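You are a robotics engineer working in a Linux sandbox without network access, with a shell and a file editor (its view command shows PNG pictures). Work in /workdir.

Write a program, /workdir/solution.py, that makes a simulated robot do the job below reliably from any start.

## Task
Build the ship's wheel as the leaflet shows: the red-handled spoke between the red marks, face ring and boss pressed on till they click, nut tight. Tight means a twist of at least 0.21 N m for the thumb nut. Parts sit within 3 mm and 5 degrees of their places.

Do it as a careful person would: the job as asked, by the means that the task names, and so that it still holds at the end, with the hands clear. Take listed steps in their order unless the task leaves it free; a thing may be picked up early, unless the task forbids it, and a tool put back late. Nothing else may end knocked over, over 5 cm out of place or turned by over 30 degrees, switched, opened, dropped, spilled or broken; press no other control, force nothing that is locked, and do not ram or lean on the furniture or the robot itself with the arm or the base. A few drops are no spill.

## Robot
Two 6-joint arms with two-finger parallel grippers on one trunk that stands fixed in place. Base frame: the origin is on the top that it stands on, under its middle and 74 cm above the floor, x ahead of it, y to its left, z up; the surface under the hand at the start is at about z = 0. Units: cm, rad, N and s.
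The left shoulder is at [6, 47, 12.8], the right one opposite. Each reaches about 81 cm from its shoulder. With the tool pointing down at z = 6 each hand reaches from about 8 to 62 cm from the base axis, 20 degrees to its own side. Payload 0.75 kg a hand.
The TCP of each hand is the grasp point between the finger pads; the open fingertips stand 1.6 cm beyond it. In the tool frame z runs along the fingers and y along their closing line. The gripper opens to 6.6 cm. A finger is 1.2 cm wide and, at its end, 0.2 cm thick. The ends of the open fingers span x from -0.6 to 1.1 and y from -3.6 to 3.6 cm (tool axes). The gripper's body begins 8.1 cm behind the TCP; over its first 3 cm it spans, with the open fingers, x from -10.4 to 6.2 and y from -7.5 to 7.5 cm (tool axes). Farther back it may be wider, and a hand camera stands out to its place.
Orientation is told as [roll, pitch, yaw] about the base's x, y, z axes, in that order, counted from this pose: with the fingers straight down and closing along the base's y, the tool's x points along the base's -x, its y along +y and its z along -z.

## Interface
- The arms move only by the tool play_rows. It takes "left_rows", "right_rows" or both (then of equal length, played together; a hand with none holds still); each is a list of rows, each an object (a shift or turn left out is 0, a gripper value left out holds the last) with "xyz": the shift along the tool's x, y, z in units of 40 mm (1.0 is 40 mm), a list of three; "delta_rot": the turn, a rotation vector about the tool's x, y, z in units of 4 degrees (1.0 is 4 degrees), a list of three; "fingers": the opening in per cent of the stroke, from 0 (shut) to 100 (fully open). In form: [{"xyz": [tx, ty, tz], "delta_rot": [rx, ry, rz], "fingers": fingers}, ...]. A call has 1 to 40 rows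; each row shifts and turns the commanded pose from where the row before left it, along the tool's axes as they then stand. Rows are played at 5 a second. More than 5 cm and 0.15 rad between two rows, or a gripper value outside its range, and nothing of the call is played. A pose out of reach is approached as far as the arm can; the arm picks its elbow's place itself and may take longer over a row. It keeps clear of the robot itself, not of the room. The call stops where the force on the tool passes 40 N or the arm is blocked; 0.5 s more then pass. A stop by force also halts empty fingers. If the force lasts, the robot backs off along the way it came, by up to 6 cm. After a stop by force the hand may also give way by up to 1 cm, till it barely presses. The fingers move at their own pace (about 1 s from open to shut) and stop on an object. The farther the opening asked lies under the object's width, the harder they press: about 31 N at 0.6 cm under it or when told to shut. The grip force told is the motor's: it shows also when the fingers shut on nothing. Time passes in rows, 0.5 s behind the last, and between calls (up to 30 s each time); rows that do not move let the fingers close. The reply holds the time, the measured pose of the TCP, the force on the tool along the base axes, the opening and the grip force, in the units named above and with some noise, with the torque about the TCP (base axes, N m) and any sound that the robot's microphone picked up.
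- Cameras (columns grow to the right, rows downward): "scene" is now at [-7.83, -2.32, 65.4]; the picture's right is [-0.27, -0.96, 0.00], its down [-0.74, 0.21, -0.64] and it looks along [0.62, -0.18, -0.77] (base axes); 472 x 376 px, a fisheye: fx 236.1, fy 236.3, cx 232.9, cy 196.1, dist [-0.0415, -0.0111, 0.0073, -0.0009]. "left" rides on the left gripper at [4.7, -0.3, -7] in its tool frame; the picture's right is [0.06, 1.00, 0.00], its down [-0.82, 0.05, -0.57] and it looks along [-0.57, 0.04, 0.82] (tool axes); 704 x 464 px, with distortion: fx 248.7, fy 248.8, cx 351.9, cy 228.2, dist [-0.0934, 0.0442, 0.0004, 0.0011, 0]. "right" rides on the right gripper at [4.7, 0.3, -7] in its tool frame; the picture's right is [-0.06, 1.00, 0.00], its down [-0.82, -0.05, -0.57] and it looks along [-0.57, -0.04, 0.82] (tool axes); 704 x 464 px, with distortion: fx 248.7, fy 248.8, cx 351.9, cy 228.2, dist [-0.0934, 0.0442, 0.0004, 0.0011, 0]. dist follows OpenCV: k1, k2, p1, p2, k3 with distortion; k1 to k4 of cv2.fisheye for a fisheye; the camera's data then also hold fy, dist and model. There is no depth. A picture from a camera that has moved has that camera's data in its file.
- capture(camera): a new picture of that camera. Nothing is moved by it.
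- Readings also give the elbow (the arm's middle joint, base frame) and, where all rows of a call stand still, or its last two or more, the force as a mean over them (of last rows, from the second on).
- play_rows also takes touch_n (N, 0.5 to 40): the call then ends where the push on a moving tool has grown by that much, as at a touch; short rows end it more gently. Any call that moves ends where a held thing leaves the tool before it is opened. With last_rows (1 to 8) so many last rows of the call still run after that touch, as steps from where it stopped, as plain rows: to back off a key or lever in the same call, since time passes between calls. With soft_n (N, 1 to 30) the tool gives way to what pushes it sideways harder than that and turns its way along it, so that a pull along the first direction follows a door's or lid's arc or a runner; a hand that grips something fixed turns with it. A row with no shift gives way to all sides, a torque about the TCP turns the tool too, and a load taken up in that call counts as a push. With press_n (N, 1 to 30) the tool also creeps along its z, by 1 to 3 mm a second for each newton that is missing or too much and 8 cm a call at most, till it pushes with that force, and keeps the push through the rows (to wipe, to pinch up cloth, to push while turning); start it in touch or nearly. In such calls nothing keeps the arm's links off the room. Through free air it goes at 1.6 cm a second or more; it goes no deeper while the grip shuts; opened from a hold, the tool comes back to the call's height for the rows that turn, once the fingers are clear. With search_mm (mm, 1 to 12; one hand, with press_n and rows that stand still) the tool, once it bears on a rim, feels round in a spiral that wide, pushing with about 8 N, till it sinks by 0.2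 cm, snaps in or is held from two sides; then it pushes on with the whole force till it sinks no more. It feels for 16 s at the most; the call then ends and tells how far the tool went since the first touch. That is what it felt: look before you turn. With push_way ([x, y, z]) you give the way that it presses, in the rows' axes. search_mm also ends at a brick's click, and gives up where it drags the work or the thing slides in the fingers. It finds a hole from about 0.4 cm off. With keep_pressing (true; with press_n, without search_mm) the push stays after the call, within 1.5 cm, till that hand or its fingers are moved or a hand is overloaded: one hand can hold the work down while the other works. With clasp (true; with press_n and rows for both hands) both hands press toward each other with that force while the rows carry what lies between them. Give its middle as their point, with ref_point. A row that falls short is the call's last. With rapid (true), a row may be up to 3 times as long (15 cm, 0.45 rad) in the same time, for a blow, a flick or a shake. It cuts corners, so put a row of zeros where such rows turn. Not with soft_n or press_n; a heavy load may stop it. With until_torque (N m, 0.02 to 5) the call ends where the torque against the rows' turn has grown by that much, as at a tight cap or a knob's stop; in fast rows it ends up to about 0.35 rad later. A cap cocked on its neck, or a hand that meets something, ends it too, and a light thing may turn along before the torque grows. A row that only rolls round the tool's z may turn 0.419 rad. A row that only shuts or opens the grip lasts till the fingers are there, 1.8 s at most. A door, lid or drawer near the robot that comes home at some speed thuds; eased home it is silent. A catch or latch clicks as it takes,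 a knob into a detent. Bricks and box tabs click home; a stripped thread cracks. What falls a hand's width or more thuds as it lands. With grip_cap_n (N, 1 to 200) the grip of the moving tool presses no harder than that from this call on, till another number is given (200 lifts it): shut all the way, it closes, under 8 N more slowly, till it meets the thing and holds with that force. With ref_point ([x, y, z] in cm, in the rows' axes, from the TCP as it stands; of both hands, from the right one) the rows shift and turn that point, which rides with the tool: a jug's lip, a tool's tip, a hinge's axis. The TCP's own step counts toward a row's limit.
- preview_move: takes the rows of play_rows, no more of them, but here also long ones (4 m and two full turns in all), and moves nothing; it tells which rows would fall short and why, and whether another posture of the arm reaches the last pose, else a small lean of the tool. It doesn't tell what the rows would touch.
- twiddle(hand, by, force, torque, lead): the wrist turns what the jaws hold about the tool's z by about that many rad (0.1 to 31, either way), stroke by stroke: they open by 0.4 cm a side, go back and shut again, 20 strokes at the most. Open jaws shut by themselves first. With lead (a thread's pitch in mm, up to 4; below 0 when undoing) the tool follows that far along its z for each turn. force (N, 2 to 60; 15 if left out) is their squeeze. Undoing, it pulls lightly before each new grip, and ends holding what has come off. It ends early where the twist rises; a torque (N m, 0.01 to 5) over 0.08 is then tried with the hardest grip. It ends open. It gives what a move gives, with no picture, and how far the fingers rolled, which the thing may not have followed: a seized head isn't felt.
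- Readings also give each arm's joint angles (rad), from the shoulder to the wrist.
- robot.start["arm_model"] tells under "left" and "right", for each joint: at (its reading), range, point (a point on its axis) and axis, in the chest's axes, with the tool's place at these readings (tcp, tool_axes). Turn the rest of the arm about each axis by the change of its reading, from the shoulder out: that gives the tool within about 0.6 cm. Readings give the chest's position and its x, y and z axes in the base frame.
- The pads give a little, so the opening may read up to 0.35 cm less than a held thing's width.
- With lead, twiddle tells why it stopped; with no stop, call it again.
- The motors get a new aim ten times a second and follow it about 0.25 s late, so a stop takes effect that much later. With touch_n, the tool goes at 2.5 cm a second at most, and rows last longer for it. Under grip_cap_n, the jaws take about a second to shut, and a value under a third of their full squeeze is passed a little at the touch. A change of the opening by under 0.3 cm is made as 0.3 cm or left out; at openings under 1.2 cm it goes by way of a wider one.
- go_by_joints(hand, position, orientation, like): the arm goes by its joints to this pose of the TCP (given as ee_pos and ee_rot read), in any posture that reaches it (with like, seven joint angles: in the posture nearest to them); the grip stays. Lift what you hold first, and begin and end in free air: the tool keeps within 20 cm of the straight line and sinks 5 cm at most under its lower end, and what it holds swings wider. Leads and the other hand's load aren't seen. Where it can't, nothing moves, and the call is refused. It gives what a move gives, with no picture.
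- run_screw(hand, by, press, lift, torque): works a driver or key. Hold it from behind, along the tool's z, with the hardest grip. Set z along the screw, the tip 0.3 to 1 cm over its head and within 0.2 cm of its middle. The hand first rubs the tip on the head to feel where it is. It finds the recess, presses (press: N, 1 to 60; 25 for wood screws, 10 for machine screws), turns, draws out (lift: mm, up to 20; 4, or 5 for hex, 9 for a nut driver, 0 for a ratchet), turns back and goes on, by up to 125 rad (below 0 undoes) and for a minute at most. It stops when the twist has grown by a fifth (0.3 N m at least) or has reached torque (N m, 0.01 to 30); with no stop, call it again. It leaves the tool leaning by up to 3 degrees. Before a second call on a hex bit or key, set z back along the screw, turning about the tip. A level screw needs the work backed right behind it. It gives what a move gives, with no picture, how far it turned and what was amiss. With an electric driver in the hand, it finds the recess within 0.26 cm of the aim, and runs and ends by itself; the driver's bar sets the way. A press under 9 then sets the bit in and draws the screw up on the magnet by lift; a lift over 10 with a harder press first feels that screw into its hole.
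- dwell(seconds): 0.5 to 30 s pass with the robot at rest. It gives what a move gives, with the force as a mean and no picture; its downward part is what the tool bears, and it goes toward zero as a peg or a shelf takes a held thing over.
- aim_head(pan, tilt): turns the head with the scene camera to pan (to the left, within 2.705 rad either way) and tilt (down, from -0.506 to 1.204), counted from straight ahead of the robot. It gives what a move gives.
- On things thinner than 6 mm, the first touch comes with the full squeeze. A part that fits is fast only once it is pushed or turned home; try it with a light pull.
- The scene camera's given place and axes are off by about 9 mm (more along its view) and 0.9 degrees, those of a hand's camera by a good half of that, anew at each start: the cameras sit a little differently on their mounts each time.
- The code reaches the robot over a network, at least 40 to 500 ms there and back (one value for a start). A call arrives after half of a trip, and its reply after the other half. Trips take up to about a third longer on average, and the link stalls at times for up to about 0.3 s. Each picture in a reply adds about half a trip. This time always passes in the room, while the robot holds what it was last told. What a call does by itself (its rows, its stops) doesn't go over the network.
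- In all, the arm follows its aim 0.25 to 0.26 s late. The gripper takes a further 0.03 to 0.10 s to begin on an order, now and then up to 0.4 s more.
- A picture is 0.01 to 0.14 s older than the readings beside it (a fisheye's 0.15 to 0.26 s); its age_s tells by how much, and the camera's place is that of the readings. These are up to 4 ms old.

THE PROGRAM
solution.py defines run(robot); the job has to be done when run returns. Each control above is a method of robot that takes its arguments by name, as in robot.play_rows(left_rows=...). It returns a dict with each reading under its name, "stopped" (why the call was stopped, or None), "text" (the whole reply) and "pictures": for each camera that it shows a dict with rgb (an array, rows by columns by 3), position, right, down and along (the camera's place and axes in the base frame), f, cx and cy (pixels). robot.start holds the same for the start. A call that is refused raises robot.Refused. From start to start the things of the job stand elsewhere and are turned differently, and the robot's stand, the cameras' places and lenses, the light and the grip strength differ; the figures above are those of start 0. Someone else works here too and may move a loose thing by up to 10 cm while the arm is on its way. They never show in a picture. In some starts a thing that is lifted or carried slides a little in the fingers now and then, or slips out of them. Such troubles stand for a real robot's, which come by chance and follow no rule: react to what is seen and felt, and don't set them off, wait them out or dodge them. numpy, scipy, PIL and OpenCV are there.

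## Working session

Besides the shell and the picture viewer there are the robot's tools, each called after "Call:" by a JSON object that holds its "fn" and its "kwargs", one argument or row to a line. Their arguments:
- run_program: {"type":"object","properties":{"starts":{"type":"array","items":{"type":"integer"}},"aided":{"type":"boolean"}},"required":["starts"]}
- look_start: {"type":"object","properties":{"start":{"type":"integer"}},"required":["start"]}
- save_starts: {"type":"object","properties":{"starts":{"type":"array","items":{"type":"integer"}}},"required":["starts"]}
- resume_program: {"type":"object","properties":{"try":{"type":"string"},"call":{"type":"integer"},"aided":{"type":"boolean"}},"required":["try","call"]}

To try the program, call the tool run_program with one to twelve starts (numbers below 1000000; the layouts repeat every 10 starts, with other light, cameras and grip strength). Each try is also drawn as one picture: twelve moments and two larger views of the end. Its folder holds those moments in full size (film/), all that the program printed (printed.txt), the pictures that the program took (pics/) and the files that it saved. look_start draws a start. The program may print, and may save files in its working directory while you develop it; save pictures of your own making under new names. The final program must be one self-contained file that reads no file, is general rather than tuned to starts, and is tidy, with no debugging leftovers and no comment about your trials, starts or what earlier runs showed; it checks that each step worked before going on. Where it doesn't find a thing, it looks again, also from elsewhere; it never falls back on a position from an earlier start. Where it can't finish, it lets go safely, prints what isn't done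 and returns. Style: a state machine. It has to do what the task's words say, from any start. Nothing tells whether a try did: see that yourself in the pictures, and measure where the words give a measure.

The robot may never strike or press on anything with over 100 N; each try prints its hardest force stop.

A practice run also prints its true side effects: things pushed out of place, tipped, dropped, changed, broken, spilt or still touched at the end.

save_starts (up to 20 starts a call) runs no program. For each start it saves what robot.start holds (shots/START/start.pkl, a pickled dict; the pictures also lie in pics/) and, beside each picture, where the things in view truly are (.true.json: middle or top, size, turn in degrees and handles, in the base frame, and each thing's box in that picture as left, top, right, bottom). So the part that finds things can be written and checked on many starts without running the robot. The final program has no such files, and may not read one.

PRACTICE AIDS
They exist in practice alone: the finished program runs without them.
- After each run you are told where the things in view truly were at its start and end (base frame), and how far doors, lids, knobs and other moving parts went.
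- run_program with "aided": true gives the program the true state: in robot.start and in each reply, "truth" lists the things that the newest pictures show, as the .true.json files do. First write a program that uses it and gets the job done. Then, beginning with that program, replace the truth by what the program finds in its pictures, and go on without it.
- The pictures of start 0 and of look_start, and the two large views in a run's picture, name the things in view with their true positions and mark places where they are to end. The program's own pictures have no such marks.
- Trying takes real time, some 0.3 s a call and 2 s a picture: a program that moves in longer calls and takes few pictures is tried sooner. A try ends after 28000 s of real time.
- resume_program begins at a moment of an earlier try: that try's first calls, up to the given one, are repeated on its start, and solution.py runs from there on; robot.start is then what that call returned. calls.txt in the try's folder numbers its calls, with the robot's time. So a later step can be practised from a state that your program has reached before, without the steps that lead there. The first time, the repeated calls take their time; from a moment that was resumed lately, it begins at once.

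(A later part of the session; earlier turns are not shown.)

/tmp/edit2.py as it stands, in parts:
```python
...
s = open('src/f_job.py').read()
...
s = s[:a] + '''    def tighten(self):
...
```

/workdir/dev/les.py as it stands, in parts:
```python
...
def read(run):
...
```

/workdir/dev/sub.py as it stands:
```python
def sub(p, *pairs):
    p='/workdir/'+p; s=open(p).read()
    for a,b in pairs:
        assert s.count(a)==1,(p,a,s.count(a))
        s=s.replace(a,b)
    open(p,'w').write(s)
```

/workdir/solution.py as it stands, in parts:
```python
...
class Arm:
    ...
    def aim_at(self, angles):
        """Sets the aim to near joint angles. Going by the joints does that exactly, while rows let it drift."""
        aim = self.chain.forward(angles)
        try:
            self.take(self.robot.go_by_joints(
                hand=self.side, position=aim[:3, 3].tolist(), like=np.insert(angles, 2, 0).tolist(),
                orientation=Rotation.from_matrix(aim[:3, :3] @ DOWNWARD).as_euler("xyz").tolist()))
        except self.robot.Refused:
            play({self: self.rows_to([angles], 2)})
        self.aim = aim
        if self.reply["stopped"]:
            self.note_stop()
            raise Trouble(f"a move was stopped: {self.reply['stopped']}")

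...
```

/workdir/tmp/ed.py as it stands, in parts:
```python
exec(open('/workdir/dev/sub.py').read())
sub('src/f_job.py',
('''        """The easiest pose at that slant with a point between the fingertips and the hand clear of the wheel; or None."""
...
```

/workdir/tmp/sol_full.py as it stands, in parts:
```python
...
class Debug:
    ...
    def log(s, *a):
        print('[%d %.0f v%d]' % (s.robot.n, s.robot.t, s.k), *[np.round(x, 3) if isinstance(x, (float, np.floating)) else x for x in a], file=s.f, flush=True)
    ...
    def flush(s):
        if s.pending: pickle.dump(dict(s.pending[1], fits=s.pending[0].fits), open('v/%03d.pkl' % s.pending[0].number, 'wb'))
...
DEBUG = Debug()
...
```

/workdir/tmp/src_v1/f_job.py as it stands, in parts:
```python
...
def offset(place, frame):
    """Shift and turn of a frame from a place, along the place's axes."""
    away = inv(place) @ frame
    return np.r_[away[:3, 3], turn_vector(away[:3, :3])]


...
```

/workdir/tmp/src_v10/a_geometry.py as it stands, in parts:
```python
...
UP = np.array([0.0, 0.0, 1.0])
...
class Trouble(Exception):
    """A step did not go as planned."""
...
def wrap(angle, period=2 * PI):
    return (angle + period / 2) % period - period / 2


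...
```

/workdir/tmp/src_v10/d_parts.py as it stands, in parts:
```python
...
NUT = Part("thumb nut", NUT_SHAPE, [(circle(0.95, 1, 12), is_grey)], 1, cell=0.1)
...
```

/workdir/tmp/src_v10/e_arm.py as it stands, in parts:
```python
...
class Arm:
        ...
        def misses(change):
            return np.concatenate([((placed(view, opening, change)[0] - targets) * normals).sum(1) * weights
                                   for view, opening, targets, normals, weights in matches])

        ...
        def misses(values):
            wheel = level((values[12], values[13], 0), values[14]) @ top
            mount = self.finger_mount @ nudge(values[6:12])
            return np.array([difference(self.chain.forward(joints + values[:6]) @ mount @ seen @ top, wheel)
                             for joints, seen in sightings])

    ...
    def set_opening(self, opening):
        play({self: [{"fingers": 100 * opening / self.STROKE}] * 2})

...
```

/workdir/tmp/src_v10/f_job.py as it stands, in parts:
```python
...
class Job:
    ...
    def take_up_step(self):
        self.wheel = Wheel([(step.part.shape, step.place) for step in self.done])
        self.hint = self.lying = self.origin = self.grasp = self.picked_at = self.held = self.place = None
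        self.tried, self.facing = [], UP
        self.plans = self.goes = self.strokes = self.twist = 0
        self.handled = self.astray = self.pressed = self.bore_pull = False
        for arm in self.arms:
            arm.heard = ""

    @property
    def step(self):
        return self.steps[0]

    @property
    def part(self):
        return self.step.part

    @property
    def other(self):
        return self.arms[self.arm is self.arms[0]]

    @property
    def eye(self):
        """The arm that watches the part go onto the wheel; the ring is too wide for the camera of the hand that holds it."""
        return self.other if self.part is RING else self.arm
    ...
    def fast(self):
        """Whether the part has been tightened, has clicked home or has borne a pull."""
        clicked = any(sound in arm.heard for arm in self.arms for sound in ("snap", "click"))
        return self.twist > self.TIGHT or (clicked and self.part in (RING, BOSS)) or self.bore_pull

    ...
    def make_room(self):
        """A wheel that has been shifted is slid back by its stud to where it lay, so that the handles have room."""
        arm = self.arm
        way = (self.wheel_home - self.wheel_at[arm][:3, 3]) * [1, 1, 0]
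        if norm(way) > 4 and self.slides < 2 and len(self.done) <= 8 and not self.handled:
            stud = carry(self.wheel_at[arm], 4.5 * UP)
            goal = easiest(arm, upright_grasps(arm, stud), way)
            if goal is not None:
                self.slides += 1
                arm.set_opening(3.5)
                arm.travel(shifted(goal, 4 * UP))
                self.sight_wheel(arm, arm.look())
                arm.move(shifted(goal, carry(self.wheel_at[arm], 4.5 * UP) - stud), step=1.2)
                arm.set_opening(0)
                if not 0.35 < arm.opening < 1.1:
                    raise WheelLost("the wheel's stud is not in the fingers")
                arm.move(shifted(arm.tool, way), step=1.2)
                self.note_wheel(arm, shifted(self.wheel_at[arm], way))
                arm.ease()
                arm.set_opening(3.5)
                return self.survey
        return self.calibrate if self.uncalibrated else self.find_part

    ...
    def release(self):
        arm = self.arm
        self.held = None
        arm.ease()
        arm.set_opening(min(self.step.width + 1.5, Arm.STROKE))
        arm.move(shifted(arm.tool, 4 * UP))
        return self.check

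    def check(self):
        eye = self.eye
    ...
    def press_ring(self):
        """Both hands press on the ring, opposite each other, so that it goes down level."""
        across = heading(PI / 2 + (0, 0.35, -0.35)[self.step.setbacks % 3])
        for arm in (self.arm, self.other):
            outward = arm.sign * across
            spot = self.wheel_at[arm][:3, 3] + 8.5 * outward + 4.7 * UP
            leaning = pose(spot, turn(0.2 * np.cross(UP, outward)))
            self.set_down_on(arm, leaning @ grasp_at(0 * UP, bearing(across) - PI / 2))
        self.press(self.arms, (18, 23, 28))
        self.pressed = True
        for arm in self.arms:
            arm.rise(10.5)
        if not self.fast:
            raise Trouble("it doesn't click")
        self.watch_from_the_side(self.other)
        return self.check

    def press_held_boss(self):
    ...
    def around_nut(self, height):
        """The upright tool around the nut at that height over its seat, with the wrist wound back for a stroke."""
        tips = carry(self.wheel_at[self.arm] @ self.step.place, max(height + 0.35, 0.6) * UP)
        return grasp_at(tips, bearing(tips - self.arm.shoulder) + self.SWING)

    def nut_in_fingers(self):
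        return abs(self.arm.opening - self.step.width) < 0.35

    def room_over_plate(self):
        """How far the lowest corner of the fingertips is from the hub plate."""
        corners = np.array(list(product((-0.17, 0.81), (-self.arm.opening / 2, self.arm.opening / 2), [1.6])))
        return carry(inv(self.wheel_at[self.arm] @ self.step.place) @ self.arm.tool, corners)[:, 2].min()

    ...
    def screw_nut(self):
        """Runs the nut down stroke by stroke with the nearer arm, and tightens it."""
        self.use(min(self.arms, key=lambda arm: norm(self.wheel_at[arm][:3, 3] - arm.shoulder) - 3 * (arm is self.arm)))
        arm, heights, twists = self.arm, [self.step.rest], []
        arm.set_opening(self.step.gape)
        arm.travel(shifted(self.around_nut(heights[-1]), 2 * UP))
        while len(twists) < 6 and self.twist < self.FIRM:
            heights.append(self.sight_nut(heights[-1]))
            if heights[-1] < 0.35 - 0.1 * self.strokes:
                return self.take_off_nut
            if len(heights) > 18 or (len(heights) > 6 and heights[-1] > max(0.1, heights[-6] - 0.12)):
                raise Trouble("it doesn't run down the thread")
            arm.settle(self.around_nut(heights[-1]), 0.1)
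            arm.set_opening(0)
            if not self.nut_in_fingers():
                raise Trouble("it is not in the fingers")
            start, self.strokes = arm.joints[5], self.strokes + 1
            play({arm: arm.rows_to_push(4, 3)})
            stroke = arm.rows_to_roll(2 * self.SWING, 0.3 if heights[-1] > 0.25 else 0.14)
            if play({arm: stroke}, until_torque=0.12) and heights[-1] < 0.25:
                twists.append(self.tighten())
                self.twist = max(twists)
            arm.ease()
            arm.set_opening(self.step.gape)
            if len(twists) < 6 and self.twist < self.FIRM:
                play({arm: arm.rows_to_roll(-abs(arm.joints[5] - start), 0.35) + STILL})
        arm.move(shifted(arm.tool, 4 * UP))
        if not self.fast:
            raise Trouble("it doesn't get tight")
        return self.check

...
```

Call:
{"fn": "run_program", "kwargs": {
  "starts": [4100,4211,4322,4433,4544,4655,4766,4877,4988,5099,5208,5316]
}}

```text
start 4100: the program ran to its end; ended at 1262 s after 918 calls; force stops 0; side effects: none; picture: runs/056_start4100/film.png
truly, at the start (base frame, cm): wheel back middle [21.1, -0.9, 3.1], turned 152.0 degrees; red handled spoke middle [30.1, 30.9, 2.3], turned -87.0 degrees; spoke middle [30.3, 27.1, 2.3], turned -87.0 degrees; spoke middle [30.5, 23.3, 2.3], turned -87.0 degrees; spoke middle [29.2, 49.8, 2.3], turned -87.0 degrees; spoke middle [29.4, 46.0, 2.3], turned -87.0 degrees; spoke middle [29.5, 42.3, 2.3], turned -87.0 degrees; spoke middle [29.7, 38.5, 2.3], turned -87.0 degrees; spoke middle [29.9, 34.7, 2.3], turned -87.0 degrees; hub plate middle [28.6, -31.7, 1.4], turned -88.0 degrees; face ring middle [27.1, -30.9, 2.2], turned 16.0 degrees;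 thumb nut middle [33.8, -47.0, 1.4], turned -88.0 degrees; red boss middle [24.9, -49.0, 1.8], turned 179.0 degrees; leaflet middle [55.0, -2.3, 13.3], turned -91.0 degrees; wheel parts board middle [28.8, -35.7, 0.8], turned -88.0 degrees; wheel parts board middle [29.3, 36.6, 1.3], turned -87.0 degrees
truly, at the end (base frame, cm): wheel back middle [20.6, -1.4, 3.1], turned 151.0 degrees; red handled spoke middle [16.9, -8.3, 2.6], turned 151.0 degrees; spoke middle [13.1, -3.6, 2.6], turned 106.0 degrees; spoke middle [13.7, 2.3, 2.6], turned 61.0 degrees; spoke middle [24.4, 5.4, 2.6], turned -29.0 degrees; spoke middle [27.5, -5.2, 2.6], turned -119.0 degrees; spoke middle [22.8, -8.9, 2.6], turned -164.0 degrees; spoke middle [28.1, 0.7, 2.6], turned -74.0 degrees; spoke middle [18.4, 6.2, 2.6], turned 16.0 degrees; hub plate middle [20.7, -1.4, 3.9], turned -85.0 degrees; face ring middle [20.6, -1.4, 4.0], turned -29.0 degrees; thumb nut middle [20.6, -1.4, 4.8], turned -101.0 degrees; red boss middle [20.6, -1.4, 6.3], turned -180.0 degrees; wheel parts board middle [28.8, -35.7, 0.8], turned -88.0 degrees; wheel parts board middle [29.3, 36.5, 1.3], turned -87.0 degrees; leaflet middle [55.0, -2.3, 13.3], turned -91.0 degrees
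truly, parts that move: left small pail handle turns from 0 (shut) to 266 (open) degrees: -0 at the start, -0 to -0 on the way, -0 at the end
Setback with the thumb nut: it is not in the fingers.
The wheel is built.

start 4211: the program ran to its end; ended at 1196 s after 901 calls; force stops 0; side effects: none; picture: runs/056_start4211/film.png
truly, at the start (base frame, cm): wheel back middle [24.8, 1.0, 3.1], turned 76.0 degrees; red handled spoke middle [37.0, 30.9, 2.3], turned -91.0 degrees; spoke middle [37.0, 27.1, 2.3], turned -91.0 degrees; spoke middle [36.9, 23.3, 2.3], turned -91.0 degrees; spoke middle [37.4, 49.9, 2.3], turned -91.0 degrees; spoke middle [37.3, 46.1, 2.3], turned -91.0 degrees; spoke middle [37.3, 42.3, 2.3], turned -91.0 degrees; spoke middle [37.2, 38.5, 2.3], turned -91.0 degrees; spoke middle [37.1, 34.7, 2.3], turned -91.0 degrees; hub plate middle [31.7, -29.7, 1.4], turned -92.0 degrees; face ring middle [31.7, -29.7, 2.2], turned -92.0 degrees; thumb nut middle [35.6, -46.4, 1.4], turned 76.0 degrees; red boss middle [28.2, -45.6, 1.8], turned -32.0 degrees; wheel parts board middle [36.6, 36.7, 1.3], turned -91.0 degrees; wheel parts board middle [31.6, -33.7, 0.8], turned -92.0 degrees; leaflet middle [58.9, -8.4, 13.3], turned -86.0 degrees
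truly, at the end (base frame, cm): wheel back middle [24.7, 0.7, 3.1], turned 76.0 degrees; red handled spoke middle [17.1, 2.6, 2.6], turned 76.0 degrees; spoke middle [20.6, 7.5, 2.6], turned 32.0 degrees; spoke middle [26.5, 8.4, 2.6], turned -13.0 degrees; spoke middle [31.5, 4.8, 2.6], turned -59.0 degrees; spoke middle [28.8, -6.1, 2.6], turned -149.0 degrees; spoke middle [18.0, -3.3, 2.6], turned 121.0 degrees; spoke middle [22.9, -6.9, 2.6], turned 167.0 degrees; spoke middle [32.3, -1.0, 2.6], turned -103.0 degrees; hub plate middle [24.7, 0.7, 3.9], turned -74.0 degrees; face ring middle [24.7, 0.7, 4.0], turned -104.0 degrees; thumb nut middle [24.7, 0.7, 4.8], turned 64.0 degrees; red boss middle [24.7, 0.7, 6.3], turned -35.0 degrees; wheel parts board middle [31.6, -33.7, 0.8], turned -92.0 degrees; wheel parts board middle [36.6, 36.7, 1.3], turned -91.0 degrees; leaflet middle [58.9, -8.4, 13.3], turned -86.0 degrees
truly, parts that move: left small pail handle turns from 0 (shut) to 266 (open) degrees: -0 at the start, -0 to -0 on the way, -0 at the end
The wheel is built.

start 4322: the program ran to its end; ended at 1093 s after 903 calls; force stops 0; side effects: none; picture: runs/056_start4322/film.png
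truly, at the start (base frame, cm): wheel back middle [29.7, 1.7, 3.1], turned -31.0 degrees; red handled spoke middle [35.9, 30.9, 2.3], turned -93.0 degrees; spoke middle [35.7, 27.1, 2.3], turned -93.0 degrees; spoke middle [35.5, 23.3, 2.3], turned -93.0 degrees; spoke middle [36.9, 49.9, 2.3], turned -93.0 degrees; spoke middle [36.7, 46.1, 2.3], turned -93.0 degrees; spoke middle [36.5, 42.3, 2.3], turned -93.0 degrees; spoke middle [36.3, 38.5, 2.3], turned -93.0 degrees; spoke middle [36.1, 34.7, 2.3], turned -93.0 degrees; hub plate middle [29.5, -29.3, 1.4], turned -76.0 degrees; face ring middle [29.5, -29.3, 2.2], turned -76.0 degrees; thumb nut middle [37.7, -43.3, 1.4], turned -76.0 degrees; red boss middle [29.0, -45.5, 1.8], turned -76.0 degrees; wheel parts board middle [30.5, -33.2, 0.8], turned -76.0 degrees; leaflet middle [60.4, 3.5, 13.3], turned -91.0 degrees; wheel parts board middle [35.6, 36.7, 1.3], turned -93.0 degrees
truly, at the end (base frame, cm): wheel back middle [29.6, 1.8, 3.1], turned -31.0 degrees; red handled spoke middle [33.8, 8.5, 2.6], turned -31.0 degrees; spoke middle [37.1, 3.7, 2.6], turned -76.0 degrees; spoke middle [36.5, -2.3, 2.6], turned -121.0 degrees; spoke middle [31.5, -5.9, 2.6], turned -166.0 degrees; spoke middle [21.9, -0.1, 2.6], turned 104.0 degrees; spoke middle [27.8, 9.3, 2.6], turned 14.0 degrees; spoke middle [22.9, 5.8, 2.6], turned 59.0 degrees; spoke middle [25.6, -5.0, 2.6], turned 149.0 degrees; hub plate middle [29.7, 1.8, 3.9], turned -77.0 degrees; face ring middle [29.6, 1.8, 4.0], turned -121.0 degrees; thumb nut middle [29.6, 1.8, 4.8], turned -91.0 degrees; red boss middle [29.6, 1.8, 6.3], turned -76.0 degrees; wheel parts board middle [30.5, -33.2, 0.8], turned -76.0 degrees; wheel parts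 board middle [35.7, 36.7, 1.3], turned -93.0 degrees; leaflet middle [60.4, 3.5, 13.3], turned -91.0 degrees
Setback with the thumb nut: a move was stopped: stopped in row 1 (left hand): the held thing left the tool; the commanded pose is now the measured one.
The wheel is built.

start 4433: the program ran to its end; ended at 1124 s after 893 calls; force stops 0; side effects: none; picture: runs/056_start4433/film.png
truly, at the start (base frame, cm): wheel back middle [24.2, 0.2, 3.1], turned 138.0 degrees; red handled spoke middle [34.7, 27.6, 2.3], turned -81.0 degrees; spoke middle [35.2, 23.8, 2.3], turned -81.0 degrees; spoke middle [35.8, 20.0, 2.3], turned -81.0 degrees; spoke middle [31.8, 46.3, 2.3], turned -81.0 degrees; spoke middle [32.4, 42.6, 2.3], turned -81.0 degrees; spoke middle [33.0, 38.8, 2.3], turned -81.0 degrees; spoke middle [33.5, 35.1, 2.3], turned -81.0 degrees; spoke middle [34.1, 31.3, 2.3], turned -81.0 degrees; hub plate middle [20.1, -49.1, 1.4], turned 93.0 degrees; face ring middle [30.7, -27.6, 2.2], turned 91.0 degrees; thumb nut middle [35.2, -46.1, 1.4], turned -92.0 degrees; red boss middle [26.2, -45.8, 1.8], turned -92.0 degrees; leaflet middle [61.2, 8.3, 13.3], turned -91.0 degrees; wheel parts board middle [31.1, -34.5, 0.8], turned -92.0 degrees; wheel parts board middle [33.3, 33.2, 1.3], turned -81.0 degrees
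truly, at the end (base frame, cm): wheel back middle [24.2, 0.0, 3.1], turned 138.0 degrees; red handled spoke middle [18.9, -5.7, 2.6], turned 138.0 degrees; spoke middle [18.4, 5.3, 2.6], turned 48.0 degrees; spoke middle [23.8, 7.9, 2.6], turned 3.0 degrees; spoke middle [24.6, -7.7, 2.6], turned -177.0 degrees; spoke middle [30.0, -5.2, 2.6], turned -132.0 degrees; spoke middle [32.1, 0.5, 2.6], turned -87.0 degrees; spoke middle [29.5, 5.9, 2.6], turned -42.0 degrees; spoke middle [16.4, -0.3, 2.6], turned 93.0 degrees; hub plate middle [24.1, 0.0, 3.9], turned 122.0 degrees; face ring middle [24.2, 0.0, 4.0], turned 48.0 degrees; thumb nut middle [24.2, 0.0, 4.8], turned -88.0 degrees; red boss middle [24.2, 0.0, 6.3], turned -74.0 degrees; wheel parts board middle [31.1, -34.5, 0.8], turned -92.0 degrees; wheel parts board middle [33.3, 33.1, 1.3], turned -81.0 degrees; leaflet middle [61.2, 8.3, 13.3], turned -91.0 degrees
truly, parts that move: left small pail handle turns from 0 (shut) to 266 (open) degrees: -0 at the start, -0 to -0 on the way, -0 at the end
The wheel is built.

start 4544: the program ran to its end; ended at 1445 s after 962 calls; force stops 0; side effects: none; picture: runs/056_start4544/film.png
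truly, at the start (base frame, cm): wheel back middle [25.2, 8.2, 3.1], turned 86.0 degrees; red handled spoke middle [30.3, 31.1, 2.3], turned -90.0 degrees; spoke middle [30.3, 27.3, 2.3], turned -90.0 degrees; spoke middle [30.3, 23.5, 2.3], turned -90.0 degrees; spoke middle [30.4, 50.1, 2.3], turned -90.0 degrees; spoke middle [30.4, 46.3, 2.3], turned -90.0 degrees; spoke middle [30.4, 42.5, 2.3], turned -90.0 degrees; spoke middle [30.3, 38.7, 2.3], turned -90.0 degrees; spoke middle [30.3, 34.9, 2.3], turned -90.0 degrees; hub plate middle [32.1, -21.4, 1.4], turned -82.0 degrees; face ring middle [32.1, -21.4, 2.2], turned -82.0 degrees; thumb nut middle [39.6, -38.9, 1.4], turned 140.0 degrees; red boss middle [32.0, -38.7, 1.8], turned 98.0 degrees; wheel parts board middle [29.8, 36.9, 1.3], turned -90.0 degrees; wheel parts board middle [32.7, -25.3, 0.8], turned -82.0 degrees; leaflet middle [60.3, 5.8, 13.3], turned -93.0 degrees
truly, at the end (base frame, cm): wheel back middle [25.1, 8.1, 3.1], turned 86.0 degrees; red handled spoke middle [17.3, 8.8, 2.6], turned 86.0 degrees; spoke middle [25.6, 16.0, 2.6], turned -4.0 degrees; spoke middle [20.0, 14.2, 2.6], turned 41.0 degrees; spoke middle [32.9, 7.5, 2.6], turned -94.0 degrees; spoke middle [19.2, 3.0, 2.6], turned 131.0 degrees; spoke middle [24.5, 0.3, 2.6], turned 176.0 degrees; spoke middle [30.2, 2.2, 2.6], turned -139.0 degrees; spoke middle [31.0, 13.3, 2.6], turned -49.0 degrees; hub plate middle [25.2, 8.1, 3.9], turned -85.0 degrees; face ring middle [25.1, 8.1, 4.0], turned -94.0 degrees; thumb nut middle [25.1, 8.1, 4.8], turned 103.0 degrees; red boss middle [25.1, 8.1, 6.3], turned 126.0 degrees; wheel parts board middle [29.8, 36.9, 1.3], turned -90.0 degrees; wheel parts board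 middle [32.8, -25.3, 0.8], turned -81.0 degrees; leaflet middle [60.3, 5.8, 13.3], turned -93.0 degrees
The wheel is built.

start 4655: the program ran to its end; ended at 1286 s after 880 calls; force stops 0; side effects: none; picture: runs/056_start4655/film.png
truly, at the start (base frame, cm): wheel back middle [29.9, -0.3, 3.1], turned 161.0 degrees; red handled spoke middle [35.7, 29.0, 2.3], turned -98.0 degrees; spoke middle [35.2, 25.3, 2.3], turned -98.0 degrees; spoke middle [34.7, 21.5, 2.3], turned -98.0 degrees; spoke middle [38.2, 47.9, 2.3], turned -98.0 degrees; spoke middle [37.7, 44.1, 2.3], turned -98.0 degrees; spoke middle [37.2, 40.3, 2.3], turned -98.0 degrees; spoke middle [36.7, 36.6, 2.3], turned -98.0 degrees; spoke middle [36.2, 32.8, 2.3], turned -98.0 degrees; hub plate middle [41.1, -17.8, 1.2], turned 7.0 degrees; face ring middle [28.1, -32.5, 2.2], turned -178.0 degrees; thumb nut middle [34.6, -45.0, 1.4], turned -86.0 degrees; red boss middle [25.6, -45.6, 1.8], turned -86.0 degrees; leaflet middle [61.0, 1.5, 13.3], turned -90.0 degrees; wheel parts board middle [35.9, 34.9, 1.3], turned -98.0 degrees; wheel parts board middle [29.4, -33.8, 0.8], turned -86.0 degrees
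truly, at the end (base frame, cm): wheel back middle [29.8, -0.7, 3.1], turned 161.0 degrees; red handled spoke middle [27.2, -8.1, 2.6], turned 161.0 degrees; spoke middle [22.4, 1.9, 2.6], turned 71.0 degrees; spoke middle [32.3, 6.8, 2.6], turned -19.0 degrees; spoke middle [22.7, -4.1, 2.6], turned 116.0 degrees; spoke middle [33.3, -7.7, 2.6], turned -154.0 degrees; spoke middle [37.2, -3.1, 2.6], turned -108.0 degrees; spoke middle [36.8, 2.9, 2.6], turned -64.0 degrees; spoke middle [26.3, 6.5, 2.6], turned 26.0 degrees; hub plate middle [29.8, -0.7, 3.9], turned -101.0 degrees; face ring middle [29.8, -0.7, 4.0], turned 161.0 degrees; thumb nut middle [29.8, -0.7, 4.8], turned -104.0 degrees; red boss middle [29.8, -0.7, 6.3], turned -74.0 degrees; wheel parts board middle [29.4, -33.8, 0.8], turned -86.0 degrees; wheel parts board middle [35.9, 34.9, 1.3], turned -98.0 degrees
truly, parts that move: left small pail handle turns from 0 (shut) to 266 (open) degrees: -0 at the start, -0 to -0 on the way, -0 at the end
The wheel is built.

start 4766: the program ran to its end; ended at 1094 s after 919 calls; force stops 0; side effects: none; picture: runs/056_start4766/film.png
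truly, at the start (base frame, cm): wheel back middle [34.9, 1.9, 3.1], turned 157.0 degrees; red handled spoke middle [32.9, 30.3, 2.3], turned -89.0 degrees; spoke middle [32.9, 26.5, 2.3], turned -89.0 degrees; spoke middle [33.0, 22.7, 2.3], turned -89.0 degrees; spoke middle [32.7, 49.3, 2.3], turned -89.0 degrees; spoke middle [32.7, 45.5, 2.3], turned -89.0 degrees; spoke middle [32.8, 41.7, 2.3], turned -89.0 degrees; spoke middle [32.8, 37.9, 2.3], turned -89.0 degrees; spoke middle [32.9, 34.1, 2.3], turned -89.0 degrees; hub plate middle [31.0, -31.1, 1.4], turned -94.0 degrees; face ring middle [29.9, -28.4, 2.2], turned 170.0 degrees; thumb nut middle [34.5, -46.9, 1.4], turned -94.0 degrees; red boss middle [25.5, -46.3, 1.8], turned -94.0 degrees; leaflet middle [59.5, -1.5, 13.3], turned -90.0 degrees; wheel parts board middle [30.8, -35.1, 0.8], turned -94.0 degrees; wheel parts board middle [32.3, 36.1, 1.3], turned -89.0 degrees
truly, at the end (base frame, cm): wheel back middle [34.8, 1.7, 3.1], turned 157.0 degrees; red handled spoke middle [31.7, -5.4, 2.6], turned 157.0 degrees; spoke middle [27.5, -1.1, 2.6], turned 112.0 degrees; spoke middle [27.5, 4.8, 2.6], turned 67.0 degrees; spoke middle [42.1, 4.6, 2.6], turned -68.0 degrees; spoke middle [37.7, -5.7, 2.6], turned -158.0 degrees; spoke middle [42.0, -1.4, 2.6], turned -113.0 degrees; spoke middle [37.9, 9.0, 2.6], turned -23.0 degrees; spoke middle [31.9, 9.0, 2.6], turned 22.0 degrees; hub plate middle [34.8, 1.7, 3.9], turned -88.0 degrees; face ring middle [34.8, 1.7, 4.0], turned 156.0 degrees; thumb nut middle [34.8, 1.7, 4.8], turned -90.0 degrees; red boss middle [34.8, 1.7, 6.3], turned -89.0 degrees; wheel parts board middle [30.8, -35.1, 0.8], turned -94.0 degrees; wheel parts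 board middle [32.3, 36.0, 1.3], turned -89.0 degrees; leaflet middle [59.5, -1.5, 13.3], turned -90.0 degrees
The wheel is built.

start 4877: the program ran to its end; ended at 1344 s after 899 calls; force stops 0; side effects: none; picture: runs/056_start4877/film.png
truly, at the start (base frame, cm): wheel back middle [26.4, 1.5, 3.1], turned -19.0 degrees; red handled spoke middle [27.7, 32.4, 2.3], turned -98.0 degrees; spoke middle [27.2, 28.6, 2.3], turned -98.0 degrees; spoke middle [26.6, 24.9, 2.3], turned -98.0 degrees; spoke middle [30.4, 51.2, 2.3], turned -98.0 degrees; spoke middle [29.9, 47.4, 2.3], turned -98.0 degrees; spoke middle [29.3, 43.7, 2.3], turned -98.0 degrees; spoke middle [28.8, 39.9, 2.3], turned -98.0 degrees; spoke middle [28.3, 36.1, 2.3], turned -98.0 degrees; hub plate middle [23.7, -44.7, 1.4], turned 66.0 degrees; face ring middle [34.3, -27.2, 2.2], turned -87.0 degrees; thumb nut middle [39.7, -42.4, 1.4], turned -87.0 degrees; red boss middle [32.1, -41.2, 1.8], turned -132.0 degrees; leaflet middle [60.1, 1.2, 13.3], turned -91.0 degrees; wheel parts board middle [34.6, -31.2, 0.8], turned -87.0 degrees; wheel parts board middle [28.0, 38.2, 1.3], turned -98.0 degrees
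truly, at the end (base frame, cm): wheel back middle [26.4, 1.3, 3.1], turned -19.0 degrees; red handled spoke middle [28.9, 8.8, 2.6], turned -19.0 degrees; spoke middle [33.8, -1.1, 2.6], turned -108.0 degrees; spoke middle [33.4, 4.9, 2.6], turned -63.0 degrees; spoke middle [19.3, -2.2, 2.6], turned 116.0 degrees; spoke middle [22.9, 8.4, 2.6], turned 26.0 degrees; spoke middle [18.9, 3.9, 2.6], turned 71.0 degrees; spoke middle [23.8, -6.0, 2.6], turned 161.0 degrees; spoke middle [29.8, -5.6, 2.6], turned -154.0 degrees; hub plate middle [26.4, 1.3, 3.9], turned 78.0 degrees; face ring middle [26.4, 1.3, 4.0], turned -19.0 degrees; thumb nut middle [26.4, 1.3, 4.8], turned -119.0 degrees; red boss middle [26.4, 1.3, 6.3], turned -121.0 degrees; wheel parts board middle [28.0, 38.1, 1.3], turned -98.0 degrees; wheel parts board middle [34.6, -31.2, 0.8], turned -87.0 degrees
truly, parts that move: left small pail handle turns from 0 (shut) to 266 (open) degrees: -0 at the start, -0 to -0 on the way, -0 at the end
The wheel is built.

start 4988: the program ran to its end; ended at 1168 s after 975 calls; force stops 0; side effects: none; picture: runs/056_start4988/film.png
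truly, at the start (base frame, cm): wheel back middle [32.4, 2.8, 3.1], turned -35.0 degrees; red handled spoke middle [30.0, 30.1, 2.3], turned -100.0 degrees; spoke middle [29.4, 26.3, 2.3], turned -100.0 degrees; spoke middle [28.7, 22.6, 2.3], turned -100.0 degrees; spoke middle [33.4, 48.8, 2.3], turned -100.0 degrees; spoke middle [32.7, 45.0, 2.3], turned -100.0 degrees; spoke middle [32.0, 41.3, 2.3], turned -100.0 degrees; spoke middle [31.4, 37.5, 2.3], turned -100.0 degrees; spoke middle [30.7, 33.8, 2.3], turned -100.0 degrees; hub plate middle [30.9, -33.2, 1.4], turned -88.0 degrees; face ring middle [30.1, -28.7, 2.2], turned 74.0 degrees; thumb nut middle [35.9, -48.6, 1.4], turned -88.0 degrees; red boss middle [26.3, -47.2, 1.8], turned -174.0 degrees; leaflet middle [59.4, 2.6, 13.3], turned -94.0 degrees; wheel parts board middle [30.5, 35.9, 1.3], turned -100.0 degrees; wheel parts board middle [31.0, -37.2, 0.8], turned -88.0 degrees
truly, at the end (base frame, cm): wheel back middle [32.4, 2.7, 3.1], turned -35.0 degrees; red handled spoke middle [36.9, 9.2, 2.6], turned -35.0 degrees; spoke middle [38.8, -1.8, 2.6], turned -125.0 degrees; spoke middle [40.1, 4.1, 2.6], turned -80.0 degrees; spoke middle [27.8, -3.8, 2.6], turned 145.0 degrees; spoke middle [26.0, 7.3, 2.6], turned 54.0 degrees; spoke middle [31.1, 10.6, 2.6], turned 10.0 degrees; spoke middle [24.7, 1.5, 2.6], turned 100.0 degrees; spoke middle [33.8, -5.0, 2.6], turned -170.0 degrees; hub plate middle [32.4, 2.7, 3.9], turned -53.0 degrees; face ring middle [32.4, 2.7, 4.0], turned 55.0 degrees; thumb nut middle [32.4, 2.7, 4.8], turned -66.0 degrees; red boss middle [32.4, 2.7, 6.3], turned -146.0 degrees; wheel parts board middle [31.0, -37.2, 0.8], turned -88.0 degrees; wheel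 parts board middle [30.5, 35.9, 1.3], turned -100.0 degrees; leaflet middle [59.4, 2.6, 13.3], turned -94.0 degrees
truly, parts that move: left small pail handle turns from 0 (shut) to 266 (open) degrees: -0 at the start, -0 to -0 on the way, -0 at the end
The wheel is built.

start 5099: the program ran to its end; ended at 1393 s after 912 calls; force stops 0; side effects: none; picture: runs/056_start5099/film.png
truly, at the start (base frame, cm): wheel back middle [25.5, 0.2, 3.1], turned 33.0 degrees; red handled spoke middle [29.8, 32.6, 2.3], turned -102.0 degrees; spoke middle [29.0, 28.8, 2.3], turned -102.0 degrees; spoke middle [28.2, 25.1, 2.3], turned -102.0 degrees; spoke middle [33.7, 51.1, 2.3], turned -102.0 degrees; spoke middle [32.9, 47.4, 2.3], turned -102.0 degrees; spoke middle [32.2, 43.7, 2.3], turned -102.0 degrees; spoke middle [31.4, 40.0, 2.3], turned -102.0 degrees; spoke middle [30.6, 36.3, 2.3], turned -102.0 degrees; hub plate middle [29.2, -32.1, 1.4], turned -89.0 degrees; face ring middle [28.7, -33.0, 2.2], turned -3.0 degrees; thumb nut middle [34.0, -47.6, 1.4], turned -89.0 degrees; red boss middle [25.0, -47.7, 1.8], turned -89.0 degrees; wheel parts board middle [29.3, -36.1, 0.8], turned -89.0 degrees; leaflet middle [59.9, 7.2, 13.3], turned -87.0 degrees; wheel parts board middle [30.4, 38.3, 1.3], turned -102.0 degrees
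truly, at the end (base frame, cm): wheel back middle [25.5, 0.1, 3.1], turned 33.0 degrees; red handled spoke middle [21.3, 6.8, 2.6], turned 33.0 degrees; spoke middle [33.3, -1.5, 2.6], turned -102.0 degrees; spoke middle [27.1, 7.8, 2.6], turned -12.0 degrees; spoke middle [32.0, 4.4, 2.6], turned -57.0 degrees; spoke middle [23.9, -7.6, 2.6], turned 168.0 degrees; spoke middle [18.9, -4.1, 2.6], turned 123.0 degrees; spoke middle [17.7, 1.7, 2.6], turned 78.0 degrees; spoke middle [29.8, -6.5, 2.6], turned -147.0 degrees; hub plate middle [25.5, 0.1, 3.9], turned -86.0 degrees; face ring middle [25.5, 0.1, 4.0], turned -57.0 degrees; thumb nut middle [25.5, 0.1, 4.8], turned -103.0 degrees; red boss middle [25.5, 0.1, 6.3], turned -25.0 degrees; wheel parts board middle [29.3, -36.1, 0.8], turned -89.0 degrees; wheel parts board middle [30.4, 38.3, 1.3], turned -102.0 degrees; leaflet middle [59.9, 7.2, 13.3], turned -87.0 degrees
truly, parts that move: left small pail handle turns from 0 (shut) to 266 (open) degrees: -0 at the start, -0 to -0 on the way, -0 at the end
The wheel is built.

start 5208: the program ran to its end; ended at 1295 s after 978 calls; force stops 0; side effects: none; picture: runs/056_start5208/film.png
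truly, at the start (base frame, cm): wheel back middle [32.4, 2.8, 3.1], turned -35.0 degrees; red handled spoke middle [30.0, 30.1, 2.3], turned -100.0 degrees; spoke middle [29.4, 26.3, 2.3], turned -100.0 degrees; spoke middle [28.7, 22.6, 2.3], turned -100.0 degrees; spoke middle [33.4, 48.8, 2.3], turned -100.0 degrees; spoke middle [32.7, 45.0, 2.3], turned -100.0 degrees; spoke middle [32.0, 41.3, 2.3], turned -100.0 degrees; spoke middle [31.4, 37.5, 2.3], turned -100.0 degrees; spoke middle [30.7, 33.8, 2.3], turned -100.0 degrees; hub plate middle [30.9, -33.2, 1.4], turned -88.0 degrees; face ring middle [30.1, -28.7, 2.2], turned 74.0 degrees; thumb nut middle [35.9, -48.6, 1.4], turned -88.0 degrees; red boss middle [26.3, -47.2, 1.8], turned -174.0 degrees; leaflet middle [59.4, 2.6, 13.3], turned -94.0 degrees; wheel parts board middle [30.5, 35.9, 1.3], turned -100.0 degrees; wheel parts board middle [31.0, -37.2, 0.8], turned -88.0 degrees
truly, at the end (base frame, cm): wheel back middle [32.4, 2.7, 3.1], turned -35.0 degrees; red handled spoke middle [36.9, 9.2, 2.6], turned -36.0 degrees; spoke middle [38.8, -1.9, 2.6], turned -125.0 degrees; spoke middle [40.1, 4.0, 2.6], turned -80.0 degrees; spoke middle [26.0, 7.2, 2.6], turned 55.0 degrees; spoke middle [24.7, 1.4, 2.6], turned 100.0 degrees; spoke middle [31.1, 10.5, 2.6], turned 10.0 degrees; spoke middle [27.8, -3.7, 2.6], turned 145.0 degrees; spoke middle [33.7, -5.1, 2.6], turned -170.0 degrees; hub plate middle [32.4, 2.7, 3.9], turned -88.0 degrees; face ring middle [32.4, 2.7, 4.0], turned 55.0 degrees; thumb nut middle [32.4, 2.7, 4.8], turned -67.0 degrees; red boss middle [32.4, 2.7, 6.3], turned -140.0 degrees; wheel parts board middle [31.0, -37.2, 0.8], turned -88.0 degrees; wheel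 parts board middle [30.5, 35.8, 1.3], turned -100.0 degrees; leaflet middle [59.4, 2.6, 13.3], turned -94.0 degrees
truly, parts that move: left small pail handle turns from 0 (shut) to 266 (open) degrees: -0 at the start, -0 to -0 on the way, -0 at the end
The wheel is built.

start 5316: the program ran to its end; ended at 1339 s after 966 calls; force stops 0; side effects: none; picture: runs/056_start5316/film.png
truly, at the start (base frame, cm): wheel back middle [34.9, 1.8, 3.1], turned 157.0 degrees; red handled spoke middle [32.9, 30.3, 2.3], turned -89.0 degrees; spoke middle [32.9, 26.5, 2.3], turned -89.0 degrees; spoke middle [33.0, 22.7, 2.3], turned -89.0 degrees; spoke middle [32.7, 49.3, 2.3], turned -89.0 degrees; spoke middle [32.7, 45.5, 2.3], turned -89.0 degrees; spoke middle [32.8, 41.7, 2.3], turned -89.0 degrees; spoke middle [32.8, 37.9, 2.3], turned -89.0 degrees; spoke middle [32.9, 34.1, 2.3], turned -89.0 degrees; hub plate middle [31.0, -31.2, 1.4], turned -94.0 degrees; face ring middle [29.9, -28.4, 2.2], turned 170.0 degrees; thumb nut middle [34.5, -46.9, 1.4], turned -94.0 degrees; red boss middle [25.5, -46.3, 1.8], turned -94.0 degrees; leaflet middle [59.5, -1.5, 13.3], turned -90.0 degrees; wheel parts board middle [30.8, -35.1, 0.8], turned -94.0 degrees; wheel parts board middle [32.3, 36.1, 1.3], turned -89.0 degrees
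truly, at the end (base frame, cm): wheel back middle [34.9, 1.8, 3.1], turned 157.0 degrees; red handled spoke middle [31.8, -5.4, 2.6], turned 157.0 degrees; spoke middle [27.6, 5.0, 2.6], turned 67.0 degrees; spoke middle [27.5, -1.1, 2.6], turned 112.0 degrees; spoke middle [42.2, 4.7, 2.6], turned -68.0 degrees; spoke middle [37.8, -5.5, 2.6], turned -158.0 degrees; spoke middle [42.1, -1.3, 2.6], turned -113.0 degrees; spoke middle [38.0, 9.0, 2.6], turned -23.0 degrees; spoke middle [31.9, 9.3, 2.6], turned 22.0 degrees; hub plate middle [34.9, 1.8, 3.9], turned -88.0 degrees; face ring middle [34.9, 1.8, 4.0], turned 156.0 degrees; thumb nut middle [34.9, 1.8, 4.8], turned -133.0 degrees; red boss middle [34.9, 1.8, 6.3], turned -58.0 degrees; wheel parts board middle [30.8, -35.1, 0.8], turned -94.0 degrees; wheel parts board middle [32.3, 35.7, 1.3], turned -89.0 degrees; leaflet middle [59.5, -1.5, 13.3], turned -90.0 degrees
truly, parts that move: left small pail handle turns from 0 (shut) to 266 (open) degrees: -0 at the start, -0 to -0 on the way, -0 at the end
The wheel is built.
```

```bash
cd /workdir; cmp solution.py tmp/final_v10.py && cmp solution.py runs/056_start4100/solution.py && echo same; for s in 4100 4322; do echo $s; ls runs/056_start$s/pics | grep -c png; ls runs/056_start$s/pics | grep png | tail -24 | tr '\n' ' '; echo; awk '{print $4}' runs/056_start$s/calls.txt | sed 's/play_rows/p/;s/go_by_joints/g/;s/capture/C/' | tail -260 | tr -d '\n'; echo; done
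```

```text
same
4100
119
772_right.png 775_right.png 779_right.png 785_right.png 791_right.png 801_right.png 814_right.png 824_right.png 835_right.png 844_right.png 853_right.png 861_right.png 868_right.png 875_right.png 894_right.png 916_right.png 923_right.png 930_right.png 933_right.png 952_right.png 956_right.png 959_right.png 963_right.png 973_right.png 
gCggCggCgggCgggCgpgggCpgggpggCgpgggpCgggggggpggggggpggCggCggCgggCgpgggCpgpggCggpppgppCggggggpppgppCggpppgppCggggpppgppCggpppgppCggpppgppCpppgppCpppgppCggppppCppppppppppppppgppCggggggpggpggggpgggpggCpgpggCgpgggpCggCgggggggpgggggggpggCgggCggCgggCpppgpgggCggggpgg
4322
117
746_right.png 749_right.png 752_right.png 756_right.png 762_right.png 775_left.png 785_left.png 794_left.png 803_left.png 811_left.png 818_left.png 831_left.png 843_left.png 852_left.png 861_left.png 879_left.png 898_left.png 908_right.png 916_right.png 919_right.png 937_right.png 941_right.png 945_right.png 954_right.png 
ggCgggCgggCgpgggCpgggpggCgpgggpCgggggggpggggggpggCggCggCgggCgpgggCggggpggpgpggCggpppgppCggpppgppCggpppgppCpppgppCpppgppCggggggpppgppCggggpppgppCggpppgppCggggppppCpppppppppppppgppCggppggpggggpgggpggCgpggpgpggCgpgggpCggCgggggggpggggggpggCgggCgggCpppgpgggCggggpgg
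```

View /workdir/runs/056_start4322/film.png

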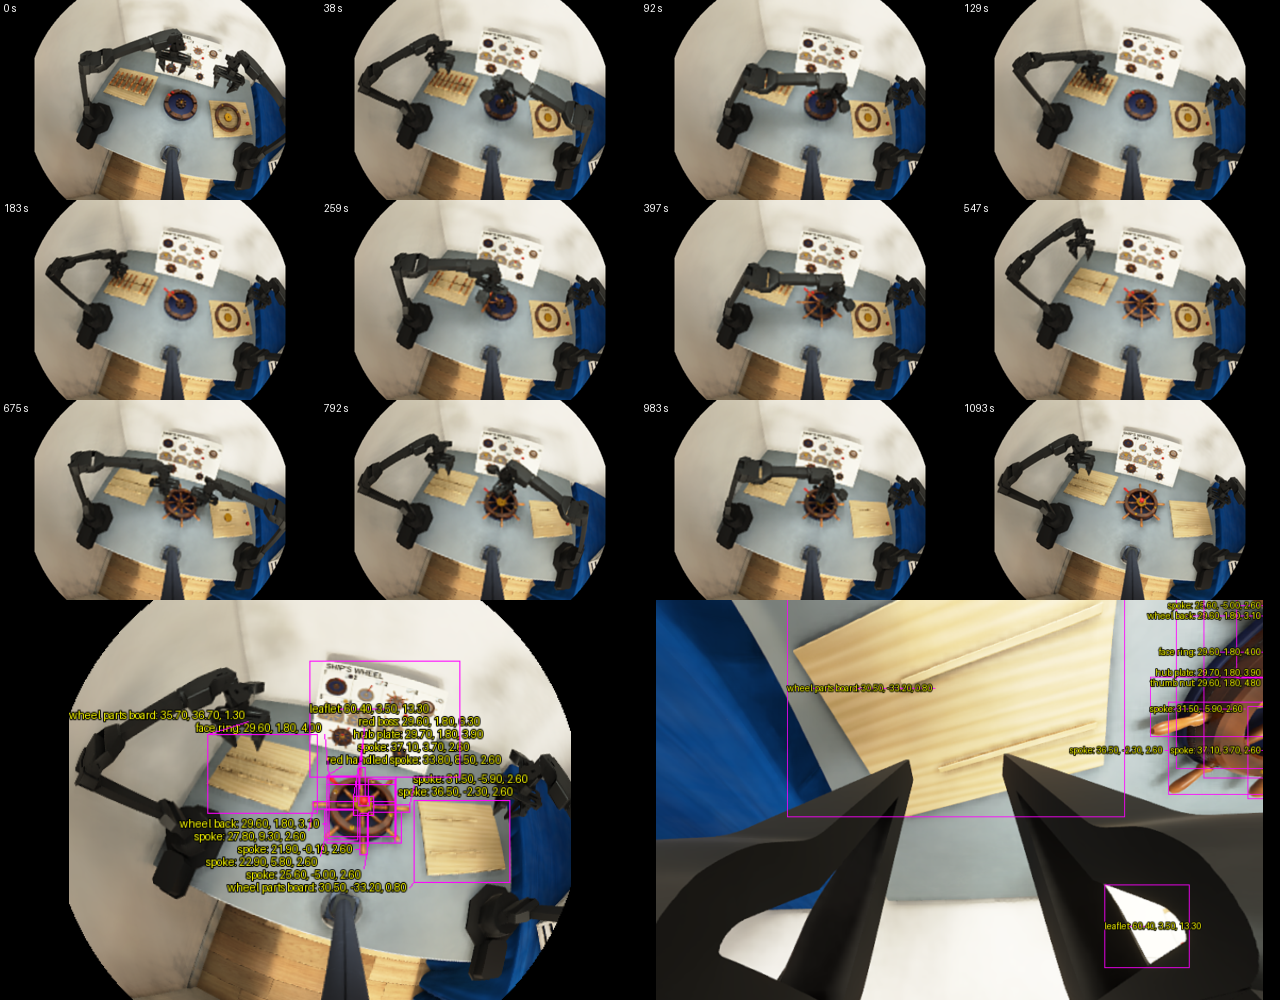

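```bash
cd /workdir && grep -n "twist" src/f_job.py && cat > /tmp/edit3.py <<'EOF'
exec(open('/workdir/dev/sub.py').read())
sub('src/f_job.py',
('''        self.tried, self.facing = [], UP
        self.plans = self.goes = self.strokes = self.twist = 0
''', '''        self.tried, self.twists, self.facing = [], [], UP
        self.plans = self.goes = self.strokes = 0
'''),
('''    @property
    def fast(self):
''', '''    @property
    def tight(self):
        """Whether the nut has borne a twist with some to spare or, after many goes, at least the one that is asked for."""
        return max(self.twists, default=0) > (self.FIRM if len(self.twists) < 6 else self.TIGHT)

    @property
    def fast(self):
'''),
('return self.twist > self.TIGHT or (clicked', 'return self.tight or (clicked'),
('''        arm, heights, twists = self.arm, [self.step.rest], []
''', '''        arm, heights = self.arm, [self.step.rest]
'''),
('''        while len(twists) < 6 and self.twist < self.FIRM:
''', '''        while not self.tight:
'''),
('''            if len(heights) > 18 or (len(heights) > 6 and heights[-1] > max(0.1, heights[-6] - 0.12)):
                raise Trouble("it doesn't run down the thread")
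''', '''            if len(heights) > 6 and heights[-1] > max(0.1, heights[-6] - 0.12):
                raise Trouble("it doesn't run down the thread")
            if len(heights) > 18:
                raise Trouble("it doesn't get tight")
'''),
('''                twists.append(self.tighten())
                self.twist = max(twists)
''', '''                self.twists.append(self.tighten())
'''),
('''            if len(twists) < 6 and self.twist < self.FIRM:
''', '''            if not self.tight:
'''),
('''        if not self.fast:
            raise Trouble("it doesn't get tight")
        return self.check

    def take_off''', '''        return self.check

    def take_off'''),
('''            arm.set_opening(0)
            if not self.nut_in_fingers():
''', '''            if DEBUG: DEBUG.log("grip", self.room_over_plate() - heights[-1], DEBUG.mm(offset(self.around_nut(heights[-1]), arm.tool)))  #DBG
            arm.set_opening(0)
            if DEBUG: DEBUG.log("shut", self.room_over_plate() - heights[-1], DEBUG.mm(offset(self.around_nut(heights[-1]), arm.tool)), arm.opening)  #DBG
            if not self.nut_in_fingers():
'''))
EOF
python3 /tmp/edit3.py; cat > dev/goes.py <<'EOF'
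class Goes(Job):
    """Ring, plate and nut; many tightening goes, to see how often the grip misses."""
    PATIENCE = 8
    def __init__(s, robot):
        super().__init__(robot)
        s.steps = s.steps[8:11]; s.take_up_step()
    @property
    def tight(s): return len(s.twists) >= 8
    def tighten(s):
        r0 = s.room_over_plate(); t = super().tighten()
        print('tighten', s.arm.side, 'strokes', s.strokes, 'room before %.2f after %.2f twist %.2f' % (r0, s.room_over_plate(), t), DEBUG.brief(NUT), s.arm.heard)
        return t
def run(robot):
    job = Goes(DEBUG.wrap(robot))
    try: job.run()
    finally: DEBUG.flush()
EOF
python3 build.py goes.py
```

```text
105:        self.plans = self.goes = self.strokes = self.twist = 0
136:        return self.twist > self.TIGHT or (clicked and self.part in (RING, BOSS)) or self.bore_pull
723:        arm, heights, twists = self.arm, [self.step.rest], []
726:        while len(twists) < 6 and self.twist < self.FIRM:
740:                twists.append(self.tighten())
741:                self.twist = max(twists)
744:            if len(twists) < 6 and self.twist < self.FIRM:
758:        """Creeps on with the nut, pressing the wheel onto the table so that it stays; gives the twist that the nut bore.
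760:        A twist counts where two readings running show it, and only while the fingers are on the nut and off the plate.
762:        arm, twist, last = self.arm, 0, 0
770:            twist, last = max(twist, min(last, arm.torque) - self.WRIST_FRICTION), arm.torque
771:            if twist > self.FIRM:
773:        return twist
2041 lines
```

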